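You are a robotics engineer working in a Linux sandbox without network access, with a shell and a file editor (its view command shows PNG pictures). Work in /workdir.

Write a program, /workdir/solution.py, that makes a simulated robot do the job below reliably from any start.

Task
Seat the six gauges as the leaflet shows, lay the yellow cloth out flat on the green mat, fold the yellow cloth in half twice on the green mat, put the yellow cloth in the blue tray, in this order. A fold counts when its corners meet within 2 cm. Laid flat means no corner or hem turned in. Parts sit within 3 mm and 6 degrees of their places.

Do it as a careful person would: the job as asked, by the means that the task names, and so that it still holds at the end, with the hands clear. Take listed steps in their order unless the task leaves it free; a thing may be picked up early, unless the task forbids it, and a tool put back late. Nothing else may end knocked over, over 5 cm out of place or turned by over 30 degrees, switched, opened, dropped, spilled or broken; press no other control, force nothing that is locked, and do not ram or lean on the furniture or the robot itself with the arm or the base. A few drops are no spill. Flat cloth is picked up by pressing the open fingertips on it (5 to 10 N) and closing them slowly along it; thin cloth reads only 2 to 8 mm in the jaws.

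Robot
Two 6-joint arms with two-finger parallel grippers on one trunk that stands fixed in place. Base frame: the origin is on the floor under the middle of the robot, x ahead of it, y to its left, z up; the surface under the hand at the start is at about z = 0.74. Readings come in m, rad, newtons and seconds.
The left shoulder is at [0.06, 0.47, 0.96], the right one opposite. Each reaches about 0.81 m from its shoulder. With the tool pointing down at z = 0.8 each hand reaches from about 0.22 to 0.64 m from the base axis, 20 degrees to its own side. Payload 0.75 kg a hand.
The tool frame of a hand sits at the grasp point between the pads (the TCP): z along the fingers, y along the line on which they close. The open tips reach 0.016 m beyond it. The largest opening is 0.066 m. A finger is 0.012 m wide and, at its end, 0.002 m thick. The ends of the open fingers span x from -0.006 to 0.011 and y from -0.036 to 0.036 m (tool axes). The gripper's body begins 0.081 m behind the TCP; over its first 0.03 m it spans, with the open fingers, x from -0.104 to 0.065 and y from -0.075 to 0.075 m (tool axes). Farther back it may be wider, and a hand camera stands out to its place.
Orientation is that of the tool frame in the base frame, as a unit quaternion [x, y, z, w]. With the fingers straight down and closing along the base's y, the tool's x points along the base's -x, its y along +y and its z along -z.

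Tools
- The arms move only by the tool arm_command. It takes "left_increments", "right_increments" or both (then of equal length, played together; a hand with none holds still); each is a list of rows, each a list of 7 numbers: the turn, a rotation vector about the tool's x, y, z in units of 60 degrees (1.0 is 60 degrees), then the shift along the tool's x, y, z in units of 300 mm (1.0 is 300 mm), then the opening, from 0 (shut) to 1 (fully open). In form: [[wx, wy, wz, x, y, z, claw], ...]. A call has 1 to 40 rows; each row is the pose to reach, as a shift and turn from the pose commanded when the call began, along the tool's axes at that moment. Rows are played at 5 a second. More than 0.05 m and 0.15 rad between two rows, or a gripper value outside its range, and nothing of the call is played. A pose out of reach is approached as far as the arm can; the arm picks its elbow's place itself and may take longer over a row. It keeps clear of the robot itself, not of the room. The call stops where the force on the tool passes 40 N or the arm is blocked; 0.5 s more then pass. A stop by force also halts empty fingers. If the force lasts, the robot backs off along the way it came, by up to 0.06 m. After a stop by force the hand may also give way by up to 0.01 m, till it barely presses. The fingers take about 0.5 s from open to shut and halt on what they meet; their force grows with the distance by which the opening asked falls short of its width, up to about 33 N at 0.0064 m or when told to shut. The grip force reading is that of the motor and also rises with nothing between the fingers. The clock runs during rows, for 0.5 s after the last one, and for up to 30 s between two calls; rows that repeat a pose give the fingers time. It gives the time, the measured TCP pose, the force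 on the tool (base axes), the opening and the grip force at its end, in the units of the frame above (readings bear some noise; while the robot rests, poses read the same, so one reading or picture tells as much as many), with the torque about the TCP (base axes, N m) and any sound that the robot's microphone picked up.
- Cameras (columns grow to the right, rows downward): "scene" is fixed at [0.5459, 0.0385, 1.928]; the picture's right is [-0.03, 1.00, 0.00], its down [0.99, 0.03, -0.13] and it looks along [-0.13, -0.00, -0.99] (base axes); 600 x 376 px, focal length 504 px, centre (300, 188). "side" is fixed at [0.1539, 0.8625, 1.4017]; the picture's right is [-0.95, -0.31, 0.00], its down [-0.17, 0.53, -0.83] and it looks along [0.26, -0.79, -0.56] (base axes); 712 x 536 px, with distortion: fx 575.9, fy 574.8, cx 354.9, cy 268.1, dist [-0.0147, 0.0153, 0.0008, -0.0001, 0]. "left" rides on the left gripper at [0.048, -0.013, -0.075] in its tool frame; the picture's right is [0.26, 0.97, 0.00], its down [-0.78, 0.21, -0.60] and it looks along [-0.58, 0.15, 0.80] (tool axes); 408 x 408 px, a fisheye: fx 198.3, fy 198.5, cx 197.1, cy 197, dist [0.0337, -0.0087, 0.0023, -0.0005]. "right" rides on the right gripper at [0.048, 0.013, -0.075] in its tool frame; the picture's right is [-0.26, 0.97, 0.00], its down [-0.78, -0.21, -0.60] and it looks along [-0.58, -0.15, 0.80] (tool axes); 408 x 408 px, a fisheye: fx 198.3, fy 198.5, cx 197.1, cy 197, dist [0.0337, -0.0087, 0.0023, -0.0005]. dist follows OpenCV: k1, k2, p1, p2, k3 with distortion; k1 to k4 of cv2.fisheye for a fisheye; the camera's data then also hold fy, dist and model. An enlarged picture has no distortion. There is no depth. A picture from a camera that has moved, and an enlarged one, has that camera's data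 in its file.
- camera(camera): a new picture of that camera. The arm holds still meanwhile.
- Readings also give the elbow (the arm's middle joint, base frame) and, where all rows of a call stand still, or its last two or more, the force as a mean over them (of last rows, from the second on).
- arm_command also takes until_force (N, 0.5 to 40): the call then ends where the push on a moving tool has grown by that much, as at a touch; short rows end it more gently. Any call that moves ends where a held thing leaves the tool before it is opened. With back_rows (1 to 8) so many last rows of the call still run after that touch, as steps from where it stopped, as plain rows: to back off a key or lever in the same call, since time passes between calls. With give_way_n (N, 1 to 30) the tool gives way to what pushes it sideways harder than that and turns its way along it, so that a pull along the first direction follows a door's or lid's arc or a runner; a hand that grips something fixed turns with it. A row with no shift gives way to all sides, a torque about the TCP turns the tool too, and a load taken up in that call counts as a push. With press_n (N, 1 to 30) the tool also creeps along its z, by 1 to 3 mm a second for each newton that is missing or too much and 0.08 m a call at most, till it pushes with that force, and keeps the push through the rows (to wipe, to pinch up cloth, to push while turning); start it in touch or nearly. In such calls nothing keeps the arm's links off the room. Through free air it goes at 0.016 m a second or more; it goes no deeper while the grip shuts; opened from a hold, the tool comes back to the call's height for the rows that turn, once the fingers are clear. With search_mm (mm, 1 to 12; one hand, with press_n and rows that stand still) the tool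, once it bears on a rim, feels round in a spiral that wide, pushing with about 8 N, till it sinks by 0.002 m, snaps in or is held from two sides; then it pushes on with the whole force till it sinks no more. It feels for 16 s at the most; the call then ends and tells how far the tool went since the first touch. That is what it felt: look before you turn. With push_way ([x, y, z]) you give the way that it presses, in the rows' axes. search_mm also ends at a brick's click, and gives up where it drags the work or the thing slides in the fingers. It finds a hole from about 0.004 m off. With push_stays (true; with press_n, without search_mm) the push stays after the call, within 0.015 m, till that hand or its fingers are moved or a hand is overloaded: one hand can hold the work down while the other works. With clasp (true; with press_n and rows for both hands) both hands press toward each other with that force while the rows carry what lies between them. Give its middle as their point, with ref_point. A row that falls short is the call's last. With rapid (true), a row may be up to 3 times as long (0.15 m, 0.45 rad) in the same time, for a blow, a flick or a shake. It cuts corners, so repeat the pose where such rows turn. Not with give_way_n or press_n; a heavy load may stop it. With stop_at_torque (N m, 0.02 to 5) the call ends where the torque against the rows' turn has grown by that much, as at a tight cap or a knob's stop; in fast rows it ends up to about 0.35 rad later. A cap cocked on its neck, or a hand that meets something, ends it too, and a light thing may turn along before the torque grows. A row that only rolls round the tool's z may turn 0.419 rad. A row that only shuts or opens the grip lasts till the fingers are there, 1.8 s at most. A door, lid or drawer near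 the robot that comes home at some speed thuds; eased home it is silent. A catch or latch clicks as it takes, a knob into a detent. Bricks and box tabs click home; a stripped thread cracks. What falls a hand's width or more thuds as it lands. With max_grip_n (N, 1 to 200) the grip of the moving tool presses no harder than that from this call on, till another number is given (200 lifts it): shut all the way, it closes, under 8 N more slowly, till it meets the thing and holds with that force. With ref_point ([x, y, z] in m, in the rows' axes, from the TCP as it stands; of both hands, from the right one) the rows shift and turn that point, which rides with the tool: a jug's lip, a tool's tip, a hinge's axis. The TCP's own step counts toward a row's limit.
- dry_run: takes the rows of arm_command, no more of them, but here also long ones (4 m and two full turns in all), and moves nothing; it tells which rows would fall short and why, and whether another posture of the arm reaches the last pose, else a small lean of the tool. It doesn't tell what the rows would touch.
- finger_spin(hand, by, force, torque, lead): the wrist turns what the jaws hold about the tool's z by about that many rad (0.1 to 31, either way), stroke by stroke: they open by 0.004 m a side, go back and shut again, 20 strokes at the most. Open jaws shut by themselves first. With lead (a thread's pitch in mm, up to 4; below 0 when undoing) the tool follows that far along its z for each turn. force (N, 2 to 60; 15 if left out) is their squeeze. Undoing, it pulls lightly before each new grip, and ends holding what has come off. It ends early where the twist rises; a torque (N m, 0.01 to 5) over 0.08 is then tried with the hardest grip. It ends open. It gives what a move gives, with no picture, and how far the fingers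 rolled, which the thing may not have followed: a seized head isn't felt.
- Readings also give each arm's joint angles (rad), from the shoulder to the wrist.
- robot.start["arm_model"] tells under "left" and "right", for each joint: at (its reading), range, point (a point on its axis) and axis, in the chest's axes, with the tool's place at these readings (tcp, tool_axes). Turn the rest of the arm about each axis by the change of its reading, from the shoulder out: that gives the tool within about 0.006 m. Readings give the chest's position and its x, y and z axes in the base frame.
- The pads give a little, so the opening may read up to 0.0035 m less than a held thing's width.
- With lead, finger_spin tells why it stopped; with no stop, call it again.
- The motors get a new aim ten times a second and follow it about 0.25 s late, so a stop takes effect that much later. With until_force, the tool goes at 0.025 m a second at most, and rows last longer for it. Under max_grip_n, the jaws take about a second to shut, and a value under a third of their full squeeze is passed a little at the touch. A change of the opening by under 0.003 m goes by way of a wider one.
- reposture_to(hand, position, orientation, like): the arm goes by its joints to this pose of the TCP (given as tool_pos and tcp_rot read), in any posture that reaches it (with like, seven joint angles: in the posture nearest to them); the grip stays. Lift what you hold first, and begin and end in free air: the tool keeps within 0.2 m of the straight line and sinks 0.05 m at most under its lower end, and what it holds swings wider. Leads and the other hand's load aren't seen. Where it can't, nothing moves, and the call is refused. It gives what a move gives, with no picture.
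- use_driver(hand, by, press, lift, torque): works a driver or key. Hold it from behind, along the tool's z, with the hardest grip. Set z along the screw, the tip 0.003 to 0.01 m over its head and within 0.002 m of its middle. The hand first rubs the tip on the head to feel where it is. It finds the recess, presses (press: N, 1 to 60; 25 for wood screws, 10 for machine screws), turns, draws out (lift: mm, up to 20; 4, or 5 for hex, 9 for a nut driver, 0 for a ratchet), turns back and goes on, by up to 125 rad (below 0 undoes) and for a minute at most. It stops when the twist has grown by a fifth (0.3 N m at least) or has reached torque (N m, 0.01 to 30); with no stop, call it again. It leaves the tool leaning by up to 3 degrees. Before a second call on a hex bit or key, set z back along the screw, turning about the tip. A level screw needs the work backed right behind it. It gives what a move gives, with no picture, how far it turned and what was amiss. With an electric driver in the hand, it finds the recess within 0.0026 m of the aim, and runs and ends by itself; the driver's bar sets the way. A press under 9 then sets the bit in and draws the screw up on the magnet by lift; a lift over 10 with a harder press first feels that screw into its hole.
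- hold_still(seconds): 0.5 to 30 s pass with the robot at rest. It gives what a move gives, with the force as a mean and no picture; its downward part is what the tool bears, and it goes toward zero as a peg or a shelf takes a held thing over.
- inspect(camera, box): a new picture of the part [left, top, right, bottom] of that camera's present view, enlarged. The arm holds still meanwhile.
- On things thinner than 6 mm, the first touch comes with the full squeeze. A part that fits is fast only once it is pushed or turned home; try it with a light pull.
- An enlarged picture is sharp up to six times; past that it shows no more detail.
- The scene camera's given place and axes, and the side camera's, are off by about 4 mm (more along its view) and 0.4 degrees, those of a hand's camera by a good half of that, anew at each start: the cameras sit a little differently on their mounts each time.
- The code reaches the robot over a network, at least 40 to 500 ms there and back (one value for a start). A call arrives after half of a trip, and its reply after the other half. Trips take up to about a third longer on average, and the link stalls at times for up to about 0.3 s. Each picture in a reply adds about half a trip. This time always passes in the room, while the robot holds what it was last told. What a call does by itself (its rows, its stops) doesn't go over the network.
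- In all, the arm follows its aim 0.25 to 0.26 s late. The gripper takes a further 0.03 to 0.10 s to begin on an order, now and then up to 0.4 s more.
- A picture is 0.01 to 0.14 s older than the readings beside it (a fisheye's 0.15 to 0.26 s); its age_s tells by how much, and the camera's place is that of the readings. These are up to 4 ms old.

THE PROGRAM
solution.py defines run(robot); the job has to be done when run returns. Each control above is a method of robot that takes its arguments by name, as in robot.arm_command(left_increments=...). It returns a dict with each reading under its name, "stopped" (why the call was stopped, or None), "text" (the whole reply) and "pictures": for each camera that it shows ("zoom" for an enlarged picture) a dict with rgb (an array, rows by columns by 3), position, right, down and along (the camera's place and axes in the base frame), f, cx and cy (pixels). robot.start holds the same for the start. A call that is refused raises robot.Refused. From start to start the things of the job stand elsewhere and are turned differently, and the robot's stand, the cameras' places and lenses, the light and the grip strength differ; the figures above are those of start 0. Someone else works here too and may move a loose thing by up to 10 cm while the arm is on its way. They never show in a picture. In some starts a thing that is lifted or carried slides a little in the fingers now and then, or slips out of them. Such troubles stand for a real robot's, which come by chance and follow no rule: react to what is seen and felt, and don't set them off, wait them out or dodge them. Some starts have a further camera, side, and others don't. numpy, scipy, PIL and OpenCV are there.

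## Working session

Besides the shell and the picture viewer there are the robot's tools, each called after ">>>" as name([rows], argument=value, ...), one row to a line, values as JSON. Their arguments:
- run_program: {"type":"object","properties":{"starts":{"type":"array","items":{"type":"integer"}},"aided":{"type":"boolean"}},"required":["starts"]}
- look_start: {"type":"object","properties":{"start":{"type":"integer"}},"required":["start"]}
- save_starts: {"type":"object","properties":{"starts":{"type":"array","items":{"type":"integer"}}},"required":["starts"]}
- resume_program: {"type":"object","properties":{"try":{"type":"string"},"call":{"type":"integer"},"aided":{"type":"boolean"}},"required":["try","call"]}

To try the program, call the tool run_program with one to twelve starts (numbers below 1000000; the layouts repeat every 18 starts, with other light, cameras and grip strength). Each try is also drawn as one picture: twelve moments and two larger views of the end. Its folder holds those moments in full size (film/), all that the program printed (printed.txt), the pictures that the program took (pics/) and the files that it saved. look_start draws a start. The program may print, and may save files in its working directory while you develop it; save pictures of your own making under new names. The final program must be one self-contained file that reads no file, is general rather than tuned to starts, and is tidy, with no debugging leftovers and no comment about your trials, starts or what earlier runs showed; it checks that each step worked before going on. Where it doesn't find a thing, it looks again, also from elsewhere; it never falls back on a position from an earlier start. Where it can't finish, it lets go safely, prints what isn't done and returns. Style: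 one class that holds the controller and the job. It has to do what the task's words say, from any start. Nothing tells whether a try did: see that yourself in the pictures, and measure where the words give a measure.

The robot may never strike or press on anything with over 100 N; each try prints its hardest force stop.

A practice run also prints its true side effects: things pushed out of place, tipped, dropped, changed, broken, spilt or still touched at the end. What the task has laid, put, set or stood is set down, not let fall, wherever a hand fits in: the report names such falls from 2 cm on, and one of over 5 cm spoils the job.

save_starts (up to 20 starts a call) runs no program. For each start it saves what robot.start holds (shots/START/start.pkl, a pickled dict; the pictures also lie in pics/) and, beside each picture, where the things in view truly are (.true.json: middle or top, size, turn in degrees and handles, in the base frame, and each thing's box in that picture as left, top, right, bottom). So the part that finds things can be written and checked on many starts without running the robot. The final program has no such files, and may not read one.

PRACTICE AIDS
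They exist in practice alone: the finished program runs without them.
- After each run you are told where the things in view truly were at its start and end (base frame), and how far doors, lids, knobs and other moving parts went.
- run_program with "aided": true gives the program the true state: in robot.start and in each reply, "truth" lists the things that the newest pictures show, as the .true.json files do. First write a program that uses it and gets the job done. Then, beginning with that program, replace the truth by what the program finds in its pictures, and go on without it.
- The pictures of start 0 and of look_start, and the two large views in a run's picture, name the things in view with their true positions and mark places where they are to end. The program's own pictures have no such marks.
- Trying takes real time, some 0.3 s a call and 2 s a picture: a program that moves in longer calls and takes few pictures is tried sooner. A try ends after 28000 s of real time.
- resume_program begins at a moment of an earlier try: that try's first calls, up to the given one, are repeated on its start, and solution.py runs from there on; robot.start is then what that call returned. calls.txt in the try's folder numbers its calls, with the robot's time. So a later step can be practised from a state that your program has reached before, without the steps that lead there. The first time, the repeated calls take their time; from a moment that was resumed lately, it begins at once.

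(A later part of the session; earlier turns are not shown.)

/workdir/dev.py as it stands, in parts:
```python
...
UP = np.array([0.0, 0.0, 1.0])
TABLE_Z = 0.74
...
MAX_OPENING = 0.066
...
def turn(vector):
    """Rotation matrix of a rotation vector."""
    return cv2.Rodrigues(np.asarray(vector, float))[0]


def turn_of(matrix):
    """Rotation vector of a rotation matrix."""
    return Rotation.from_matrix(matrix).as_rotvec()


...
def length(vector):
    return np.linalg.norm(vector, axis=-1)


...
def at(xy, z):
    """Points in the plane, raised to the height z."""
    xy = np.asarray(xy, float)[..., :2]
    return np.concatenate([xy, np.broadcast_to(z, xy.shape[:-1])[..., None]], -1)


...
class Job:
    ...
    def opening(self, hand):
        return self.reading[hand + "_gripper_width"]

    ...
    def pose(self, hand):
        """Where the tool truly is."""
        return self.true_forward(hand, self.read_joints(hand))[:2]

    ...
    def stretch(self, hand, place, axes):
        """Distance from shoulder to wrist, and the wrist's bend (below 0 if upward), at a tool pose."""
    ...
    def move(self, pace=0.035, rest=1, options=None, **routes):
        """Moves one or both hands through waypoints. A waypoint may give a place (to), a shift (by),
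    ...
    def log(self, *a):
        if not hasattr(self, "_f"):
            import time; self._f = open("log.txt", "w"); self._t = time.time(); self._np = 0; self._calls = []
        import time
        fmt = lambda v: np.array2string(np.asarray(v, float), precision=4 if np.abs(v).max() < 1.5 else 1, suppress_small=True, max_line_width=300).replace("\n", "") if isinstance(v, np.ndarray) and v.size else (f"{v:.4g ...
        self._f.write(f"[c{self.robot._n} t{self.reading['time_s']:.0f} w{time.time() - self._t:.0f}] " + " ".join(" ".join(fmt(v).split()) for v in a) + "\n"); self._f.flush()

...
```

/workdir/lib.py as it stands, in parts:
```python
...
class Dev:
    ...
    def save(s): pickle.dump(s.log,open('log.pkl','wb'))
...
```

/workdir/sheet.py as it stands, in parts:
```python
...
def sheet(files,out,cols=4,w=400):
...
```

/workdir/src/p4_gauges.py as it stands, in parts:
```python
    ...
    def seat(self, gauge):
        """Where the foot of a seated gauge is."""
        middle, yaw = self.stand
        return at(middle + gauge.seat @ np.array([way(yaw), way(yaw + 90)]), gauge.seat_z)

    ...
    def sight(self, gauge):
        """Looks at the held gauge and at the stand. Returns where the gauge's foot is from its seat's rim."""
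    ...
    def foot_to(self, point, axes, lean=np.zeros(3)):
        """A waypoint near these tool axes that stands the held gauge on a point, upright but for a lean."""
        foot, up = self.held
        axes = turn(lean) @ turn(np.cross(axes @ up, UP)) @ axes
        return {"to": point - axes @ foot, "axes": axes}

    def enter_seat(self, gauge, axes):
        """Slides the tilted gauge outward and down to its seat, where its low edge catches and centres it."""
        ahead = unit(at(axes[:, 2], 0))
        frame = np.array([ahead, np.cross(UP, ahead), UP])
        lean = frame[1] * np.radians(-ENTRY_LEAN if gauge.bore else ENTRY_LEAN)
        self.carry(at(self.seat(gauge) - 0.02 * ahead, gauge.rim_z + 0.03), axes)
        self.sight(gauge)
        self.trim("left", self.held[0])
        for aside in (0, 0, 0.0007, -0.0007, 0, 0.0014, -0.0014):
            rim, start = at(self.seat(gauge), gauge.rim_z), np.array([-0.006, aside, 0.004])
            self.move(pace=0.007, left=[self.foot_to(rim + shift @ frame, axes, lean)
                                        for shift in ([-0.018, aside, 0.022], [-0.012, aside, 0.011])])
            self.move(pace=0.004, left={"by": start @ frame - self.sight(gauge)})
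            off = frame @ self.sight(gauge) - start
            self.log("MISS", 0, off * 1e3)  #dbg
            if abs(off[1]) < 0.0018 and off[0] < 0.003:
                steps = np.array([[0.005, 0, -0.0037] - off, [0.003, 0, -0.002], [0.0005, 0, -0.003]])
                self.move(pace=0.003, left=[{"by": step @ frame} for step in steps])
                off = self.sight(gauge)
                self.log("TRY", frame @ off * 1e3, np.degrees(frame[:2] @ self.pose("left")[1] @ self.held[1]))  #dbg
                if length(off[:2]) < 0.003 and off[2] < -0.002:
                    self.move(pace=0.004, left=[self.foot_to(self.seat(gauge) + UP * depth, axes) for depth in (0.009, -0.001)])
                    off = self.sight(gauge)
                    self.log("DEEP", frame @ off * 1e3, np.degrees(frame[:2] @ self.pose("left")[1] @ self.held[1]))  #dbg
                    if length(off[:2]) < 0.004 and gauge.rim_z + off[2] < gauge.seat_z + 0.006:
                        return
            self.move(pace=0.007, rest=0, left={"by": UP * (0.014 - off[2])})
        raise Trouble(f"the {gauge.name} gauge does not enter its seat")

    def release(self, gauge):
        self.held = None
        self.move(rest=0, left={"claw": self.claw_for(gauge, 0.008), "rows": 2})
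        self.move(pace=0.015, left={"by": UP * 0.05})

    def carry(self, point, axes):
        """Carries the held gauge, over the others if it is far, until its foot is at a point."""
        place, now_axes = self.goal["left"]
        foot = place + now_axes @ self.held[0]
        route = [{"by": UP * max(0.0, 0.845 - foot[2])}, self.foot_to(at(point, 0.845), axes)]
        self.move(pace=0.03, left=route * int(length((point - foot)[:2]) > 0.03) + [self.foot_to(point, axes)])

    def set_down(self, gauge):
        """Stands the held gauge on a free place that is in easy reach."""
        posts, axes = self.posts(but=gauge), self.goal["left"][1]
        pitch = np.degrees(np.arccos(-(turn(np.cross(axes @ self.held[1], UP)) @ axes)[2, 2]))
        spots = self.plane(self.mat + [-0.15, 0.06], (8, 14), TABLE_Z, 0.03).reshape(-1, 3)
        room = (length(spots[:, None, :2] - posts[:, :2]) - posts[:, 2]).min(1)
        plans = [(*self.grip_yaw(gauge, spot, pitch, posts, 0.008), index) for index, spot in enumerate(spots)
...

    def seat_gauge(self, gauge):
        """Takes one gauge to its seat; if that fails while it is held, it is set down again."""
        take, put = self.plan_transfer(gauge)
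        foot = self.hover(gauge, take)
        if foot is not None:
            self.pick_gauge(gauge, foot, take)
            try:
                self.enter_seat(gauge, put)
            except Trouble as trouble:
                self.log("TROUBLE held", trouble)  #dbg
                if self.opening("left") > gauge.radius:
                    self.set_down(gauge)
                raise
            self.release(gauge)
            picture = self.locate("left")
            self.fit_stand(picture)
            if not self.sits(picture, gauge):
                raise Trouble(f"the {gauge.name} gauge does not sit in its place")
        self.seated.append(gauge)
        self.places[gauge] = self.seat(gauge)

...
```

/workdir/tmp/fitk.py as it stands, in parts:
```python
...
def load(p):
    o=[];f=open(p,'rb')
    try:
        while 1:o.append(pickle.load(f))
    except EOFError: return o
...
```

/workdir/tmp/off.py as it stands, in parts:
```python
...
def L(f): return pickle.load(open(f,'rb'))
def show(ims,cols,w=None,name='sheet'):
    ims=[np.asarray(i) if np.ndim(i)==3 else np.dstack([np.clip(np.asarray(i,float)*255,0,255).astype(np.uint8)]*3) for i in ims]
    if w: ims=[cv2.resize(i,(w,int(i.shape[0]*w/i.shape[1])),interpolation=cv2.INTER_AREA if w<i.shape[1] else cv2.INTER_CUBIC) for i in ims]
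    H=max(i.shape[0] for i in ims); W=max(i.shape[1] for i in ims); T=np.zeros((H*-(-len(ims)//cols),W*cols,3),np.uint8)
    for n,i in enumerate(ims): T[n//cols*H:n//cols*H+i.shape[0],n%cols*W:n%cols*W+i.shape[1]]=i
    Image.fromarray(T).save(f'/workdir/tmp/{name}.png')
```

```bash
cd /workdir && grep -h "plan \|TROUBLE\|stand \[" runs/028_start46/log.txt | grep -v "fit stand" | cut -c1-160; grep -n "plan small" runs/028_start46/log.txt | head -1; awk '/plan small/{f=1} f{print; n++} n>42{exit}' runs/028_start46/log.txt | grep -v "dump\|locate" | cut -c1-150
```

```text
[c20 t21 w29] stand [0.737 0.7099 0.7156 0.7182 0.7173 0.774 ] [0.6305 0.301 ] -0.261
[c21 t27 w35] plan green plug 13.13 30 -70.95 -8.802
[c38 t55 w65] plan orange plug 14.93 38 -76.84 6.847
[c76 t115 w142] plan blue plug 16.6 46 -48.88 12.37
[c114 t175 w217] TROUBLE held the blue plug gauge has shifted in the fingers
[c119 t188 w228] TROUBLE the blue plug gauge has shifted in the fingers
[c130 t192 w237] stand [0.6701 0.7313 0.7074 0.6809 0.6971 0.7554] [0.6309 0.3013] -0.3964
[c130 t192 w239] plan blue plug 14.46 34 -39.84 -7.616
[c169 t260 w321] plan black plug 21.32 46 -67.82 -2.018
[c186 t290 w356] plan small ring 2.332 10 -0.7368 -12.47
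[c243 t383 w489] TROUBLE held the small ring gauge does not enter its seat
[c248 t395 w501] TROUBLE the small ring gauge does not enter its seat
[c259 t399 w510] stand [0.6836 0.7438 0.7309 0.7135 0.6805 0.6953] [0.6335 0.3012] -0.9641
[c259 t399 w511] plan small ring 4.2 18 -47.18 17.65
[c314 t489 w589] TROUBLE held the small ring gauge does not enter its seat
[c319 t500 w597] TROUBLE the small ring gauge does not enter its seat
[c330 t505 w604] stand [0.6932 0.7517 0.7202 0.7244 0.7042 0.6904] [0.646 0.3013] -5.524
[c330 t505 w604] plan small ring 5.4 22 -39.54 -41.82
[c347 t539 w631] plan large ring 5.174 18 -25.55 -20.6
[c374 t572 w663] stand [0.6634 0.7216 0.7415 0.6878 0.7734 0.74 ] [0.6479 0.3007] -5.09
460:[c186 t290 w356] plan small ring 2.332 10 -0.7368 -12.47
[c186 t290 w356] plan small ring 2.332 10 -0.7368 -12.47
[c187 t295 w359] mv 14 l:[0.485,0.463,0.809] e[3.3,-1.9,3.0] F[3,0,6] w58.9 g0.1
[c188 t295 w360] hover small ring [0.4804 0.4644 0.74 ] [-0.5414 -0.1332 0. ] 0.7138
[c189 t297 w362] mv 5 l:[0.48,0.463,0.761] e[-0.9,-0.9,0.2] F[4,-2,6] w58.9 g0.1
[c190 t299 w363] mv 2 l:[0.48,0.464,0.761] e[-1.0,-0.7,-0.0] F[-4,-2,6] w42.5 g33.2
[c190 t299 w363] GRIP small ring 0.0425 [ 3.4 1.1 20.6]
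[c191 t302 w366] mv 13 l:[0.585,0.355,0.832] e[-0.7,1.1,-2.9] F[2,-1,4] w42.5 g33.0
[c192 t302 w368] held small ring [-0.62 -1.26 1.3179 -0.086 0.27 ] 0.5703
[c192 t302 w368] fit stand [ 1.8 0.4 -0.2 -0.8] 124 295
[c192 t302 w368] SIGHT [-21.2 6.3 29.5] [-0.9384 0.1505]
[c193 t306 w371] mv 6 l:[0.591,0.352,0.814] e[-0.8,-0.7,0.3] F[-16,4,2] w42.5 g33.1
[c194 t306 w372] held small ring [-0.12 0.52 -0.573 0.487 0.1533] 0.6552
[c194 t306 w373] fit stand [ 0.1633 0. -0.0286 -0.5533] 101 295
[c194 t306 w373] SIGHT [-13.1 1.8 10.9] [-8.6 2.7]
[c195 t308 w375] mv 4 l:[0.598,0.352,0.808] e[-0.6,-0.1,0.7] F[-17,3,2] w42.5 g32.9
[c196 t308 w376] held small ring [ 0. 0. 0.4011 -0.1289 0.0267] 0.6658
[c196 t308 w377] fit stand [-0.1167 -0.07 0. -0.64 ] 112 295
[c196 t308 w377] SIGHT [-5.7 2.2 4.7] [-9.1 2.7]
[c196 t308 w377] MISS 0 [-0.0039 0.8771 0.6888]
[c197 t312 w380] mv 8 l:[0.607,0.35,0.802] e[0.6,0.3,3.8] F[-23,6,7] w42.5 g32.8
[c198 t312 w382] held small ring [ 0.7 -0.3 -10.7 -0.9 -0.3] 0.4808
[c198 t312 w382] fit stand [ 0.42 0.2333 0.0191 -0.8 ] 105 289
[c198 t312 w382] SIGHT [-0.1873 0.0418 -1.4752] [1.334 1.2738]
[c198 t312 w382] TRY [-0.1919 0.0004 -1.4752] [1. 1.6]
[c199 t314 w385] mv 3 l:[0.606,0.349,0.812] e[-0.8,-0.0,-0.9] F[0,0,-10] w42.5 g33.2
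[c200 t317 w388] mv 7 l:[0.592,0.352,0.815] e[0.2,-0.9,0.5] F[-14,4,3] w42.5 g32.9
[c201 t317 w389] held small ring [-2. 0.8 -4.8 -0.8 0.5] 0.5931
[c201 t317 w389] fit stand [ 0.8283 0.4083 -0.3343 -0.6067] 91 295
[c201 t317 w389] SIGHT [-11.6 2.1 11.9] [-4.9 1.4]
[c202 t319 w392] mv 4 l:[0.598,0.35,0.808] e[0.0,-1.7,1.2] F[-15,3,3] w42.5 g33.2
```

```bash
cd /workdir && python3 - <<'EOF'
import re
p='src/p4_gauges.py'; s=open(p).read()
s=s.replace('''                if length(off[:2]) < 0.003 and off[2] < -0.002:
''','''                if length(off[:2]) < 0.0028 and -0.002 <= off[2] < 0.0007:
                    self.move(pace=0.003, left=self.foot_to(at(self.seat(gauge), gauge.rim_z - 0.005), axes))
                    off = self.sight(gauge)
                    self.log("MORE", frame @ off * 1e3, np.degrees(frame[:2] @ self.pose("left")[1] @ self.held[1]))  #dbg
                if length(off[:2]) < 0.003 and off[2] < -0.002:
''')
s=s.replace('''        """Carries the held gauge, over the others if it is far, until its foot is at a point."""
        place, now_axes = self.goal["left"]
        foot = place + now_axes @ self.held[0]
        route = [{"by": UP * max(0.0, 0.845 - foot[2])}, self.foot_to(at(point, 0.845), axes)]
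        self.move(pace=0.03, left=route * int(length((point - foot)[:2]) > 0.03) + [self.foot_to(point, axes)])
''','''        """Carries the held gauge, over the others if it is far, until its foot is at a point."""
        place, now_axes = self.goal["left"]
        foot, route = place + now_axes @ self.held[0], []
        for part in np.linspace(0, 1, 4 * int(length((point - foot)[:2]) > 0.03)):
            turned = turn(part * turn_of(axes @ now_axes.T)) @ now_axes
            for lean in np.radians(range(0, 50, 3)):
                waypoint = self.foot_to(at(foot + part * (point - foot), 0.845), turned, lean * turned[:, 1])
                if self.stretch("left", waypoint["to"], waypoint["axes"])[1] > 0.4:
                    break
            route.append(waypoint)
        self.move(pace=0.03, left=route + [self.foot_to(point, axes)])
''')
s=s.replace('''                self.held = None
                self.move(rest=0, left={"claw": max(self.claw["left"], min(1.0, (self.opening("left") + 0.008) / MAX_OPENING))})
''','''                self.free_hand()
''')
s=s.replace('''    def seat_gauge(self, gauge):''','''    def free_hand(self):
        """Opens the left hand, after lowering whatever gauge it still holds onto what is below."""
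        if self.held is not None and self.opening("left") > 0.01:
            place, axes = self.goal["left"]
            with contextlib.suppress(Trouble):
                self.move(pace=0.008, options={"until_force": 15},
                          left=self.foot_to(at(place + axes @ self.held[0], TABLE_Z - 0.002), axes))
        self.held = None
        self.move(rest=0, left={"claw": max(self.claw["left"], min(1.0, (self.opening("left") + 0.008) / MAX_OPENING))})

    def seat_gauge(self, gauge):''')
open(p,'w').write(s)
EOF
cat gs.py; cat cl.py; cat fitc.py | head -60; cat tmp/off.py
```

```text
import re,glob,sys,numpy as np
rows={}
for f in sorted(glob.glob(f'runs/{sys.argv[1]}*/log.txt')):
    L=[l for l in open(f) if re.search('MISS|TRY|DEEP|plan|check|TROUB',l)]; name=''
    num=lambda l:[float(v) for v in re.findall(r'-?\d+\.?\d*',l.split(']',1)[1])]
    for i,l in enumerate(L):
        if 'plan' in l: name=' '.join(l.split()[4:6])
        if 'MISS' in l:
            t=num(L[i+1]) if i+1<len(L) and 'TRY' in L[i+1] else None
            d=num(L[i+2]) if t and i+2<len(L) and 'DEEP' in L[i+2] else None
            rows.setdefault((name[-4:],num(l)[0]),[]).append((num(l)[1:],t,d,name[:3]))
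for k,v in sorted(rows.items()):
    M=np.array([r[0] for r in v]); print(k,len(v),'miss',M.mean(0).round(1),M.std(0).round(1))
    T=[r for r in v if r[1]]; ok=[r for r in T if r[2]]
    if ok: print(' tried',len(T),'ok',len(ok),'in-hole',np.mean([r[1] for r in ok],0).round(1),np.std([r[1] for r in ok],0).round(1),'deep',np.mean([r[2] for r in ok],0).round(1),np.std([r[2] for r in ok],0).round(1))
    for r in T:
        if r not in ok: print('  ',r[3],np.round(r[0],1),np.round(r[1],1))
"""cl.py RUN [cols] [w]: sheet of the cloth views of a run, one row a start"""
import sys,glob,pickle,numpy as np,cv2
from PIL import Image
w=int(sys.argv[2]) if len(sys.argv)>2 else 150
rows=[]
for d in sorted(glob.glob(f'/workdir/runs/{sys.argv[1]}*')):
    r=[]
    for f in sorted(glob.glob(d+'/d_*_cloth.pkl')):
        D=pickle.load(open(f,'rb')); c=D['cloth']; im=c['image'].copy()
        if D['truth']:
            for k in D['truth']['own_corners']: cv2.circle(im,tuple(((np.array(k[:2])-c['origin'])[::-1]*1000).astype(int).tolist()),9,(255,0,255),2)
        T=np.full((440,440,3),60,np.uint8); im=im[:440,:440]; T[:im.shape[0],:im.shape[1]]=im
        T=cv2.resize(T,(w,w),interpolation=cv2.INTER_AREA); cv2.putText(T,d.split('start')[1]+':'+f.split('_')[-2].lstrip('0'),(2,w-4),0,0.4,(255,255,255),1); r.append(T)
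    if r: rows.append(r)
n=int(sys.argv[3]) if len(sys.argv)>3 else max(map(len,rows))
rows=[r[i:i+n] for r in rows for i in range(0,len(r),n)]
Image.fromarray(np.vstack([np.hstack(r+[np.zeros((w,w,3),np.uint8)]*(n-len(r))) for r in rows])).save('/workdir/tmp/sheet.png')
import sys,glob,pickle,os; sys.path.insert(0,'/workdir')
from dev import *
j=Job.__new__(Job); X=[];Y=[];I=[]
for f in sorted(glob.glob('runs/*/d_*_cloth.pkl')):
    D=pickle.load(open(f,'rb'))
    if not D['truth'] or '019_start5' in f and int(f.split('_')[-2])>70: continue
    k=np.array(D['truth']['own_corners'])
    for t in j.find_tips(D['cloth']):
        d=length(k[:,:2]-t['at']).min()
        if d<0.012 or d>0.03: X.append(t['features']); Y.append(d<0.012); I.append((f,t['at'],D['truth']['lies_open']))
X=np.array(X);Y=np.array(Y,float)
w=optimize.minimize(lambda w:(np.logaddexp(0,X@w)-Y*(X@w)).sum()+0.15*(w[:-1]**2).sum(),np.zeros(X.shape[1])).x
p=1/(1+np.exp(-X@w)); print(len(Y),Y.sum(),w.round(2).tolist(),'loss',(np.logaddexp(0,X@w)-Y*(X@w)).mean().round(3))
for lo,hi in((0,.05),(.05,.2),(.2,.4),(.4,.6),(.6,.8),(.8,.9),(.9,1)): s=(p>=lo)&(p<hi); print(lo,hi,s.sum(),Y[s].sum())
pickle.dump((X,Y,I,p),open('tmp/fitc.pkl','wb'))
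import pickle,sys,numpy as np,cv2,json,glob,time
sys.path.insert(0,'/workdir')
from dev import *
from PIL import Image
def blank(quiet=False):
    j=Job.__new__(Job); j.__dict__.update(pickle.load(open('/workdir/runs/019_start1/state_n0.pkl','rb'))); j.seated=[]
    j.log=(lambda *a: 0) if quiet else (lambda *a: print(*[np.round(v,2) if isinstance(v,(np.ndarray,float)) else v for v in a])); j.dump=lambda *a,**k:0; j.robot=type('R',(),{'_last':{}}); return j
def L(f): return pickle.load(open(f,'rb'))
def show(ims,cols,w=None,name='sheet'):
    ims=[np.asarray(i) if np.ndim(i)==3 else np.dstack([np.clip(np.asarray(i,float)*255,0,255).astype(np.uint8)]*3) for i in ims]
    if w: ims=[cv2.resize(i,(w,int(i.shape[0]*w/i.shape[1])),interpolation=cv2.INTER_AREA if w<i.shape[1] else cv2.INTER_CUBIC) for i in ims]
    H=max(i.shape[0] for i in ims); W=max(i.shape[1] for i in ims); T=np.zeros((H*-(-len(ims)//cols),W*cols,3),np.uint8)
    for n,i in enumerate(ims): T[n//cols*H:n//cols*H+i.shape[0],n%cols*W:n%cols*W+i.shape[1]]=i
    Image.fromarray(T).save(f'/workdir/tmp/{name}.png')
```

```bash
cd /workdir && python3 -c "
import json
t=json.load(open('shots/3/pics/000_scene.true.json')) if __import__('os').path.exists('shots/3/pics/000_scene.true.json') else None
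import glob
f=glob.glob('shots/3/**/*scene*.true.json',recursive=True)[0]
t=json.load(open(f))
t=t if isinstance(t,list) else t.get('things',t)
for x in t:
    if any(k in x['name'] for k in ('cloth','tray','leaflet','mat')): print(json.dumps(x)[:900])
"; ls runs/013* runs/018* runs/019* -d; ls runs/019_start1 | head -30
```

```text
{"name": "yellow cloth", "centre": [0.414, -0.431, 0.757], "corners": [[0.323, -0.428, 0.741], [0.39, -0.515, 0.742], [0.51, -0.381, 0.746], [0.453, -0.299, 0.742]], "top_z": 0.797, "own_corners": [[0.323, -0.428, 0.741], [0.39, -0.515, 0.742], [0.428, -0.516, 0.77], [0.453, -0.299, 0.742]], "lies_open": 0.28, "box": [312, 95, 363, 136]}
{"name": "green mat", "top": [0.511, -0.08, 0.743], "size": [0.4, 0.38], "yaw": 90.0}
{"name": "cloth tray", "top": [0.636, -0.415, 0.744], "size": [0.202, 0.202], "yaw": -90.0}
{"name": "blue tray", "centre": [0.636, -0.415, 0.755], "size": [0.208, 0.208, 0.03], "yaw": -90.0, "tilt": 0, "foot_top_z": [0.74, 0.77], "box": [259, 63, 325, 123]}
runs/013_start0
runs/018_start0
runs/019_start1
runs/019_start2
runs/019_start4
runs/019_start5
calls.pkl
calls.txt
d_0021_cloth.pkl
d_0034_cloth.pkl
d_0047_cloth.pkl
d_0062_cloth.pkl
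d_0075_cloth.pkl
d_0089_cloth.pkl
d_0103_cloth.pkl
d_0117_cloth.pkl
d_0150_cloth.pkl
d_0183_cloth.pkl
d_0213_cloth.pkl
d_0227_cloth.pkl
film
film.png
log.txt
pics
printed.txt
solution.py
state_end.pkl
state_n0.pkl
state_n1.pkl
state_n10.pkl
state_n2.pkl
state_n3.pkl
state_n4.pkl
state_n5.pkl
state_n6.pkl
state_n7.pkl
```

```bash
cd /workdir && python3 cl.py 019 160 12 && python3 -c "
from PIL import Image
print(Image.open('/workdir/tmp/sheet.png').size)"; grep -h "LAY\|TWO\|ONE\|TROUB" runs/019_start1/log.txt | cut -c1-140
```

```text
(1920, 640)
[c21 t23 w26] ONE right 3 1.599
[c34 t55 w81] ONE left None 3.049
[c47 t93 w164] ONE right 0 1.639
[c62 t122 w201] ONE left 1 4.721
[c75 t155 w255] ONE left 1 3.871
[c89 t186 w296] ONE left 1 2.931
[c103 t215 w339] ONE left 1 3.513
[c117 t245 w378] TWO 1 2 [47, 44]
[c143 t295 w496] LAY far False start 0.19 pace 0.048 shape 1 slack 0 span 0.2793 -96.26 22.57
[c150 t309 w520] TWO 0 3 [48, -48]
[c175 t359 w602] LAY far True start 0.19 pace 0.035 shape 2 slack 0 span 0.2685 -82.41 68.4
[c183 t372 w624] TWO 1 2 [-47, 43]
[c206 t414 w691] LAY far False start 0.19 pace 0.048 shape 0 slack 0 span 0.28 -103.3 84.46
[c213 t427 w712] ONE left 0 41.22
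```

View /workdir/tmp/sheet.png

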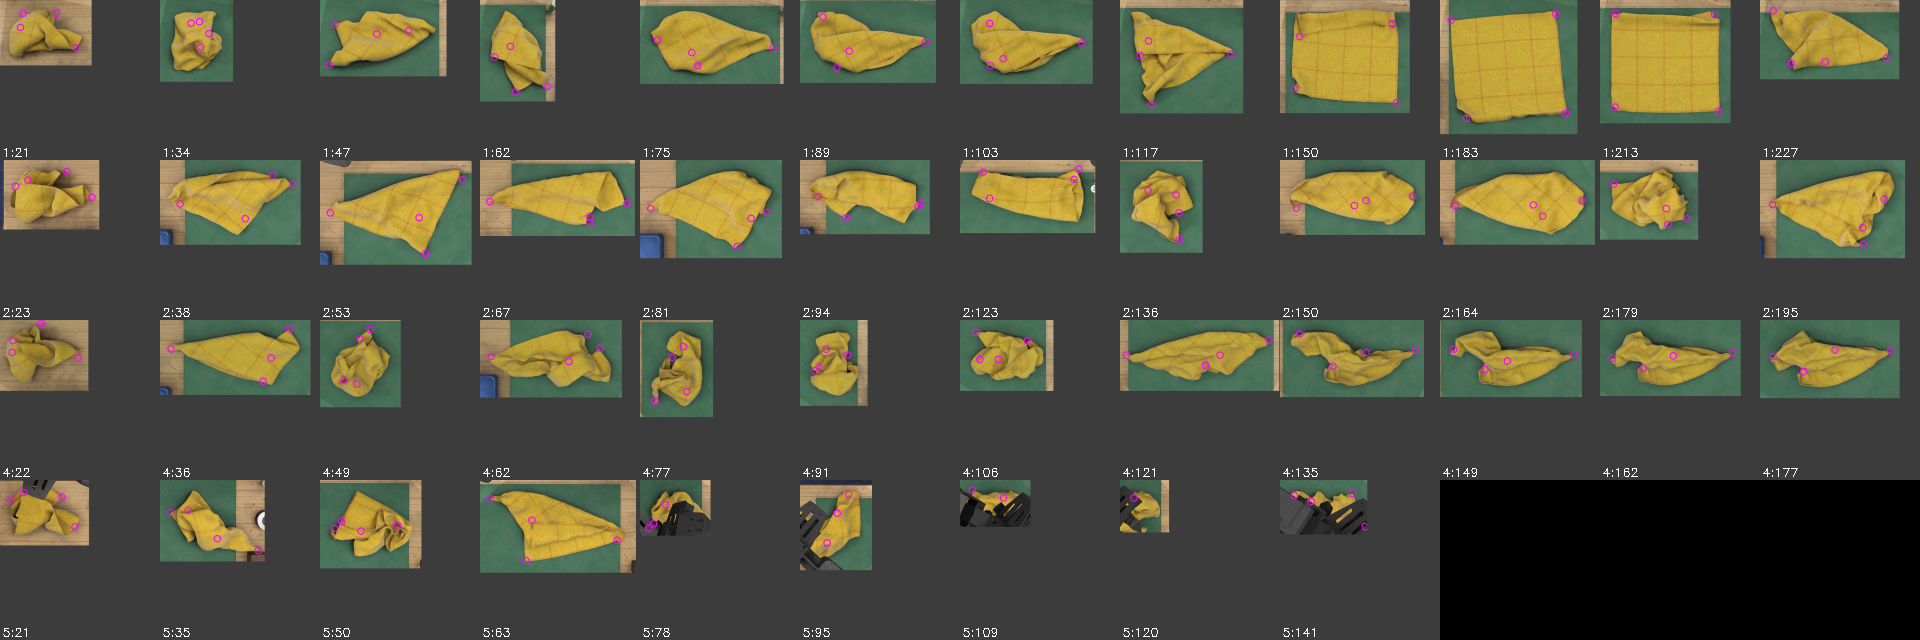

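```bash
cd /workdir && python3 -c "
import sys; sys.path.insert(0,'tmp')
from off import *
ims=[np.array(Image.open('start0/pics/000_side.png').convert('RGB'))]
D=L('runs/028_start46/state_end.pkl'); ims.append(cv2.resize(D['map'][0][:620,250:1500,:3],None,fx=.7,fy=.7,interpolation=cv2.INTER_AREA))
H=max(i.shape[0] for i in ims); Image.fromarray(np.hstack([np.pad(i,((0,H-i.shape[0]),(0,0),(0,0))) for i in ims])).save('tmp/sheet.png')
show([L(f'runs/019_start1/d_{n}_cloth.pkl')['cloth']['image'] for n in ('0150','0183','0213')],3,520,'s2')
"
```

```text
(no output)
```

View /workdir/tmp/sheet.png

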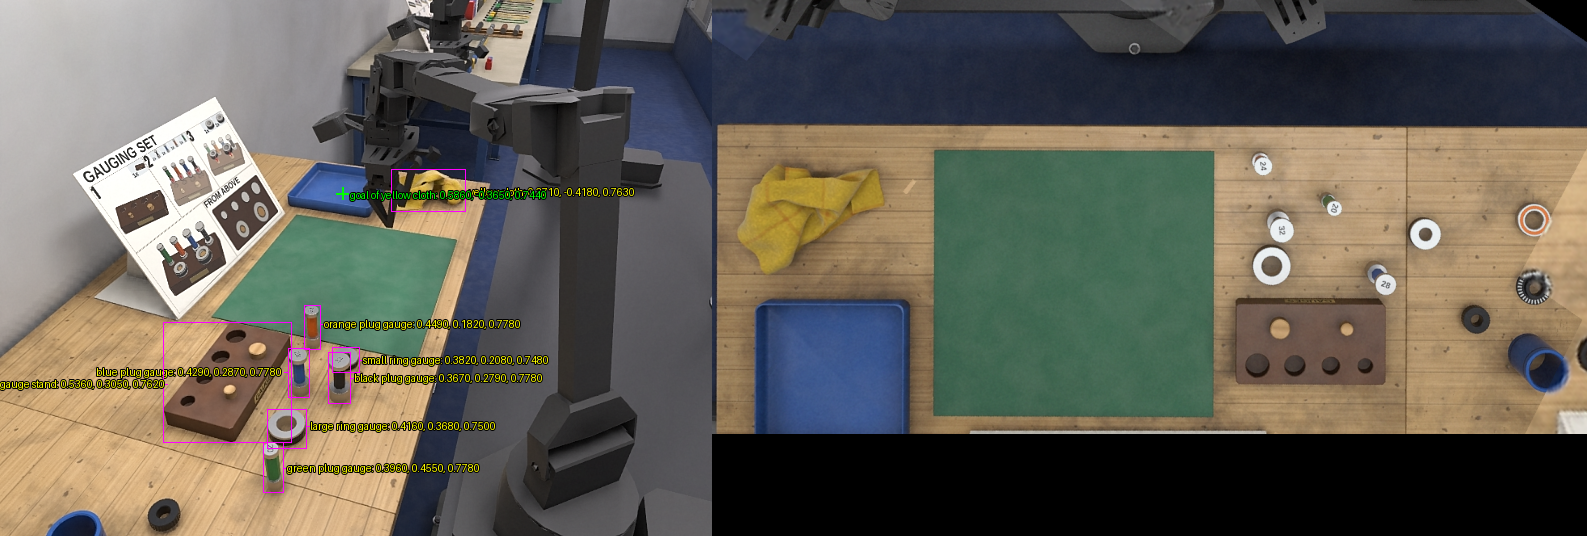

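View /workdir/tmp/s2.png

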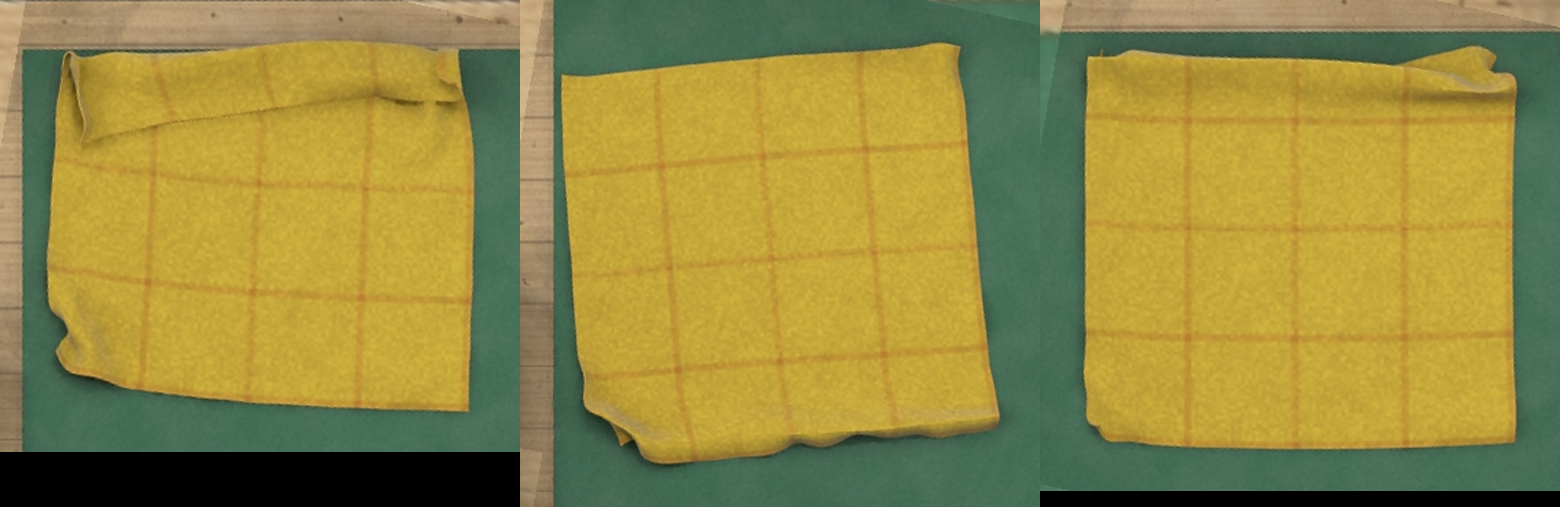

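```bash
cd /workdir && grep "STATE\|cloth" runs/018_start0/log.txt | cut -c1-220; head -5 runs/018_start0/calls.txt; tail -3 runs/018_start0/calls.txt; python3 -c "
import pickle
D=pickle.load(open('runs/018_start0/state_c3.pkl','rb')); print(D.keys()); print(D['mat'], D['goal'], D['claw'])"; sed -n '/^def run/,$p' runs/018_start0/solution.py
```

```text
[c1 t116 w1] cloth [[0.586, 0.051, 0.744], [0.308, 0.085, 0.744], [0.275, -0.14, 0.793], [0.511, -0.205, 0.749]] 0.85 0.793
[c26 t168 w79] STATE c0
[c27 t168 w80] cloth [[0.583, 0.101, 0.744], [0.307, 0.08, 0.744], [0.307, -0.171, 0.745], [0.581, -0.166, 0.744]] 0.88 0.769
[c52 t220 w167] STATE c1
[c53 t220 w168] cloth [[0.537, 0.094, 0.745], [0.3, 0.087, 0.744], [0.283, -0.155, 0.754], [0.571, -0.148, 0.744]] 0.81 0.771
[c77 t275 w260] STATE c2
[c78 t275 w261] cloth [[0.582, 0.084, 0.744], [0.325, 0.114, 0.744], [0.311, -0.146, 0.753], [0.542, -0.138, 0.744]] 0.84 0.769
[c103 t324 w342] STATE c3
[c104 t324 w343] cloth [[0.554, 0.142, 0.754], [0.292, 0.108, 0.744], [0.274, -0.154, 0.755], [0.566, -0.145, 0.744]] 0.98 0.76
[c134 t386 w433] STATE c4
[c135 t386 w434] cloth [[0.592, 0.104, 0.744], [0.325, 0.101, 0.744], [0.298, -0.173, 0.751], [0.584, -0.169, 0.744]] 0.98 0.758
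1 2.9 s arm_command
2 3.1 s camera
3 3.7 s inspect
4 4.1 s inspect
5 4.5 s inspect
201 382.2 s arm_command
202 386.0 s arm_command
203 386.3 s inspect
dict_keys(['reading', 'chain', 'aim', 'goal', 'claw', 'joints', 'slide', 'bias', 'error', 'doubt', 'mount', 'gain', 'frames', 'scene_pose', 'mat', 'mat_yaw', 'mat_mask', 'map', 'tiles'])
[ 0.46716245 -0.0307096 ] {'left': (array([0.15, 0.22, 1.06]), array([[-0.34202014,  0.93969262,  0.        ],
       [ 0.93969262,  0.34202014,  0.        ],
       [ 0.        ,  0.        , -1.        ]])), 'right': (array([ 0.15, -0.22,  1.06]), array([[-0.34202014, -0.93969262,  0.        ],
       [-0.93969262,  0.34202014,  0.        ],
       [ 0.        ,  0.        , -1.        ]]))} {'left': np.float64(0.5), 'right': np.float64(0.5)}
def run(robot):
    j=restore(robot,'/workdir/runs/013_start0/state_lay1.pkl'); m=j.mat; j.log('go')
    far=True
    plan=[(('S1',.05,.015),('S3',.05,.0)),(('S2',.06,.02),('S2',.06,.025)),(('S3',.05,.0),('S1',.05,.02)),(('S1',.05,.015),('S3',.05,0)),(('S1',.06,.025),('S1',.04,.01))]
    for n,styles in enumerate(plan):
        over(j); k=corners(j); c=k.mean(0); idx=np.argsort(k[:,0])[2:] if far else np.argsort(k[:,0])[:2]
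        idx=idx[np.argsort(-k[idx,1])]; yaws={}; edge=heading(k[idx[0]]-k[idx[1]])-90
        for h,i,(s,op,d) in zip(HANDS,idx,styles):
            for attempt in range(3):
                out=heading(k[i]-c); sx=1 if far else -1
                if s=='S1': p=k[i,:2]-d*way(out); yaw=out+90
                if s=='S2': p=k[i,:2]-d*way(out); yaw=out
                if s=='S3': yaw=out-45*SIDE[h]*sx; p=k[i,:2]-0.012*way(yaw)-(0.008+d)*way(yaw+90*SIDE[h]*sx)
                b=j.bearing(h,p); yaw=b+wrap(yaw-b,180)
                A=j.easy_axes(h,at(p,0.76),yaw)
                pinch(j,h,p,A,opening=op,force=6); tipzoom(j,h)
                j.log('RES',n,h,s,op,d,'yaw',yaw,'w',j.opening(h),j.reading[h+'_finger_force'])
                if j.opening(h)>0.0009: break
                j.move(**{h:dict(by=UP*0.1,claw=0.8)}); j.take(h); k=corners(j); d+=0.005
            else: return
            yaws[h]=yaw-edge
        sx=1 if far else -1; d=0.22
        c=at(m+[-0.04-sx*0.06,0],1.06)
        mid=(tipgoal(j,'left')+tipgoal(j,'right'))/2
        j.move(pace=0.025,**chain([pair(j,at((mid+c)/2,0.92),d,yaws),pair(j,c,d,yaws)]))
        d=tauten(j,c,d,yaws); j.log('d',d)
        X=lambda u,z: at(m+[-0.03+sx*u,0],z)
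        j.move(pace=0.02,rest=3,**pair(j,X(-0.16,1.05),d,yaws))
        j.move(pace=0.02,rest=1,**chain([pair(j,X(u,z),d,yaws) for u,z in((-0.15,0.99),(-0.08,0.89),(0.03,0.79),(0.09,0.76),(0.135,0.752))]))
        j.move(**{h:dict(claw=0.5) for h in HANDS}); j.move(**{h:dict(by=UP*0.06) for h in HANDS}); j.park(*HANDS); j.save_state(f'c{n}')
        far=not far
    over(j); corners(j)
```

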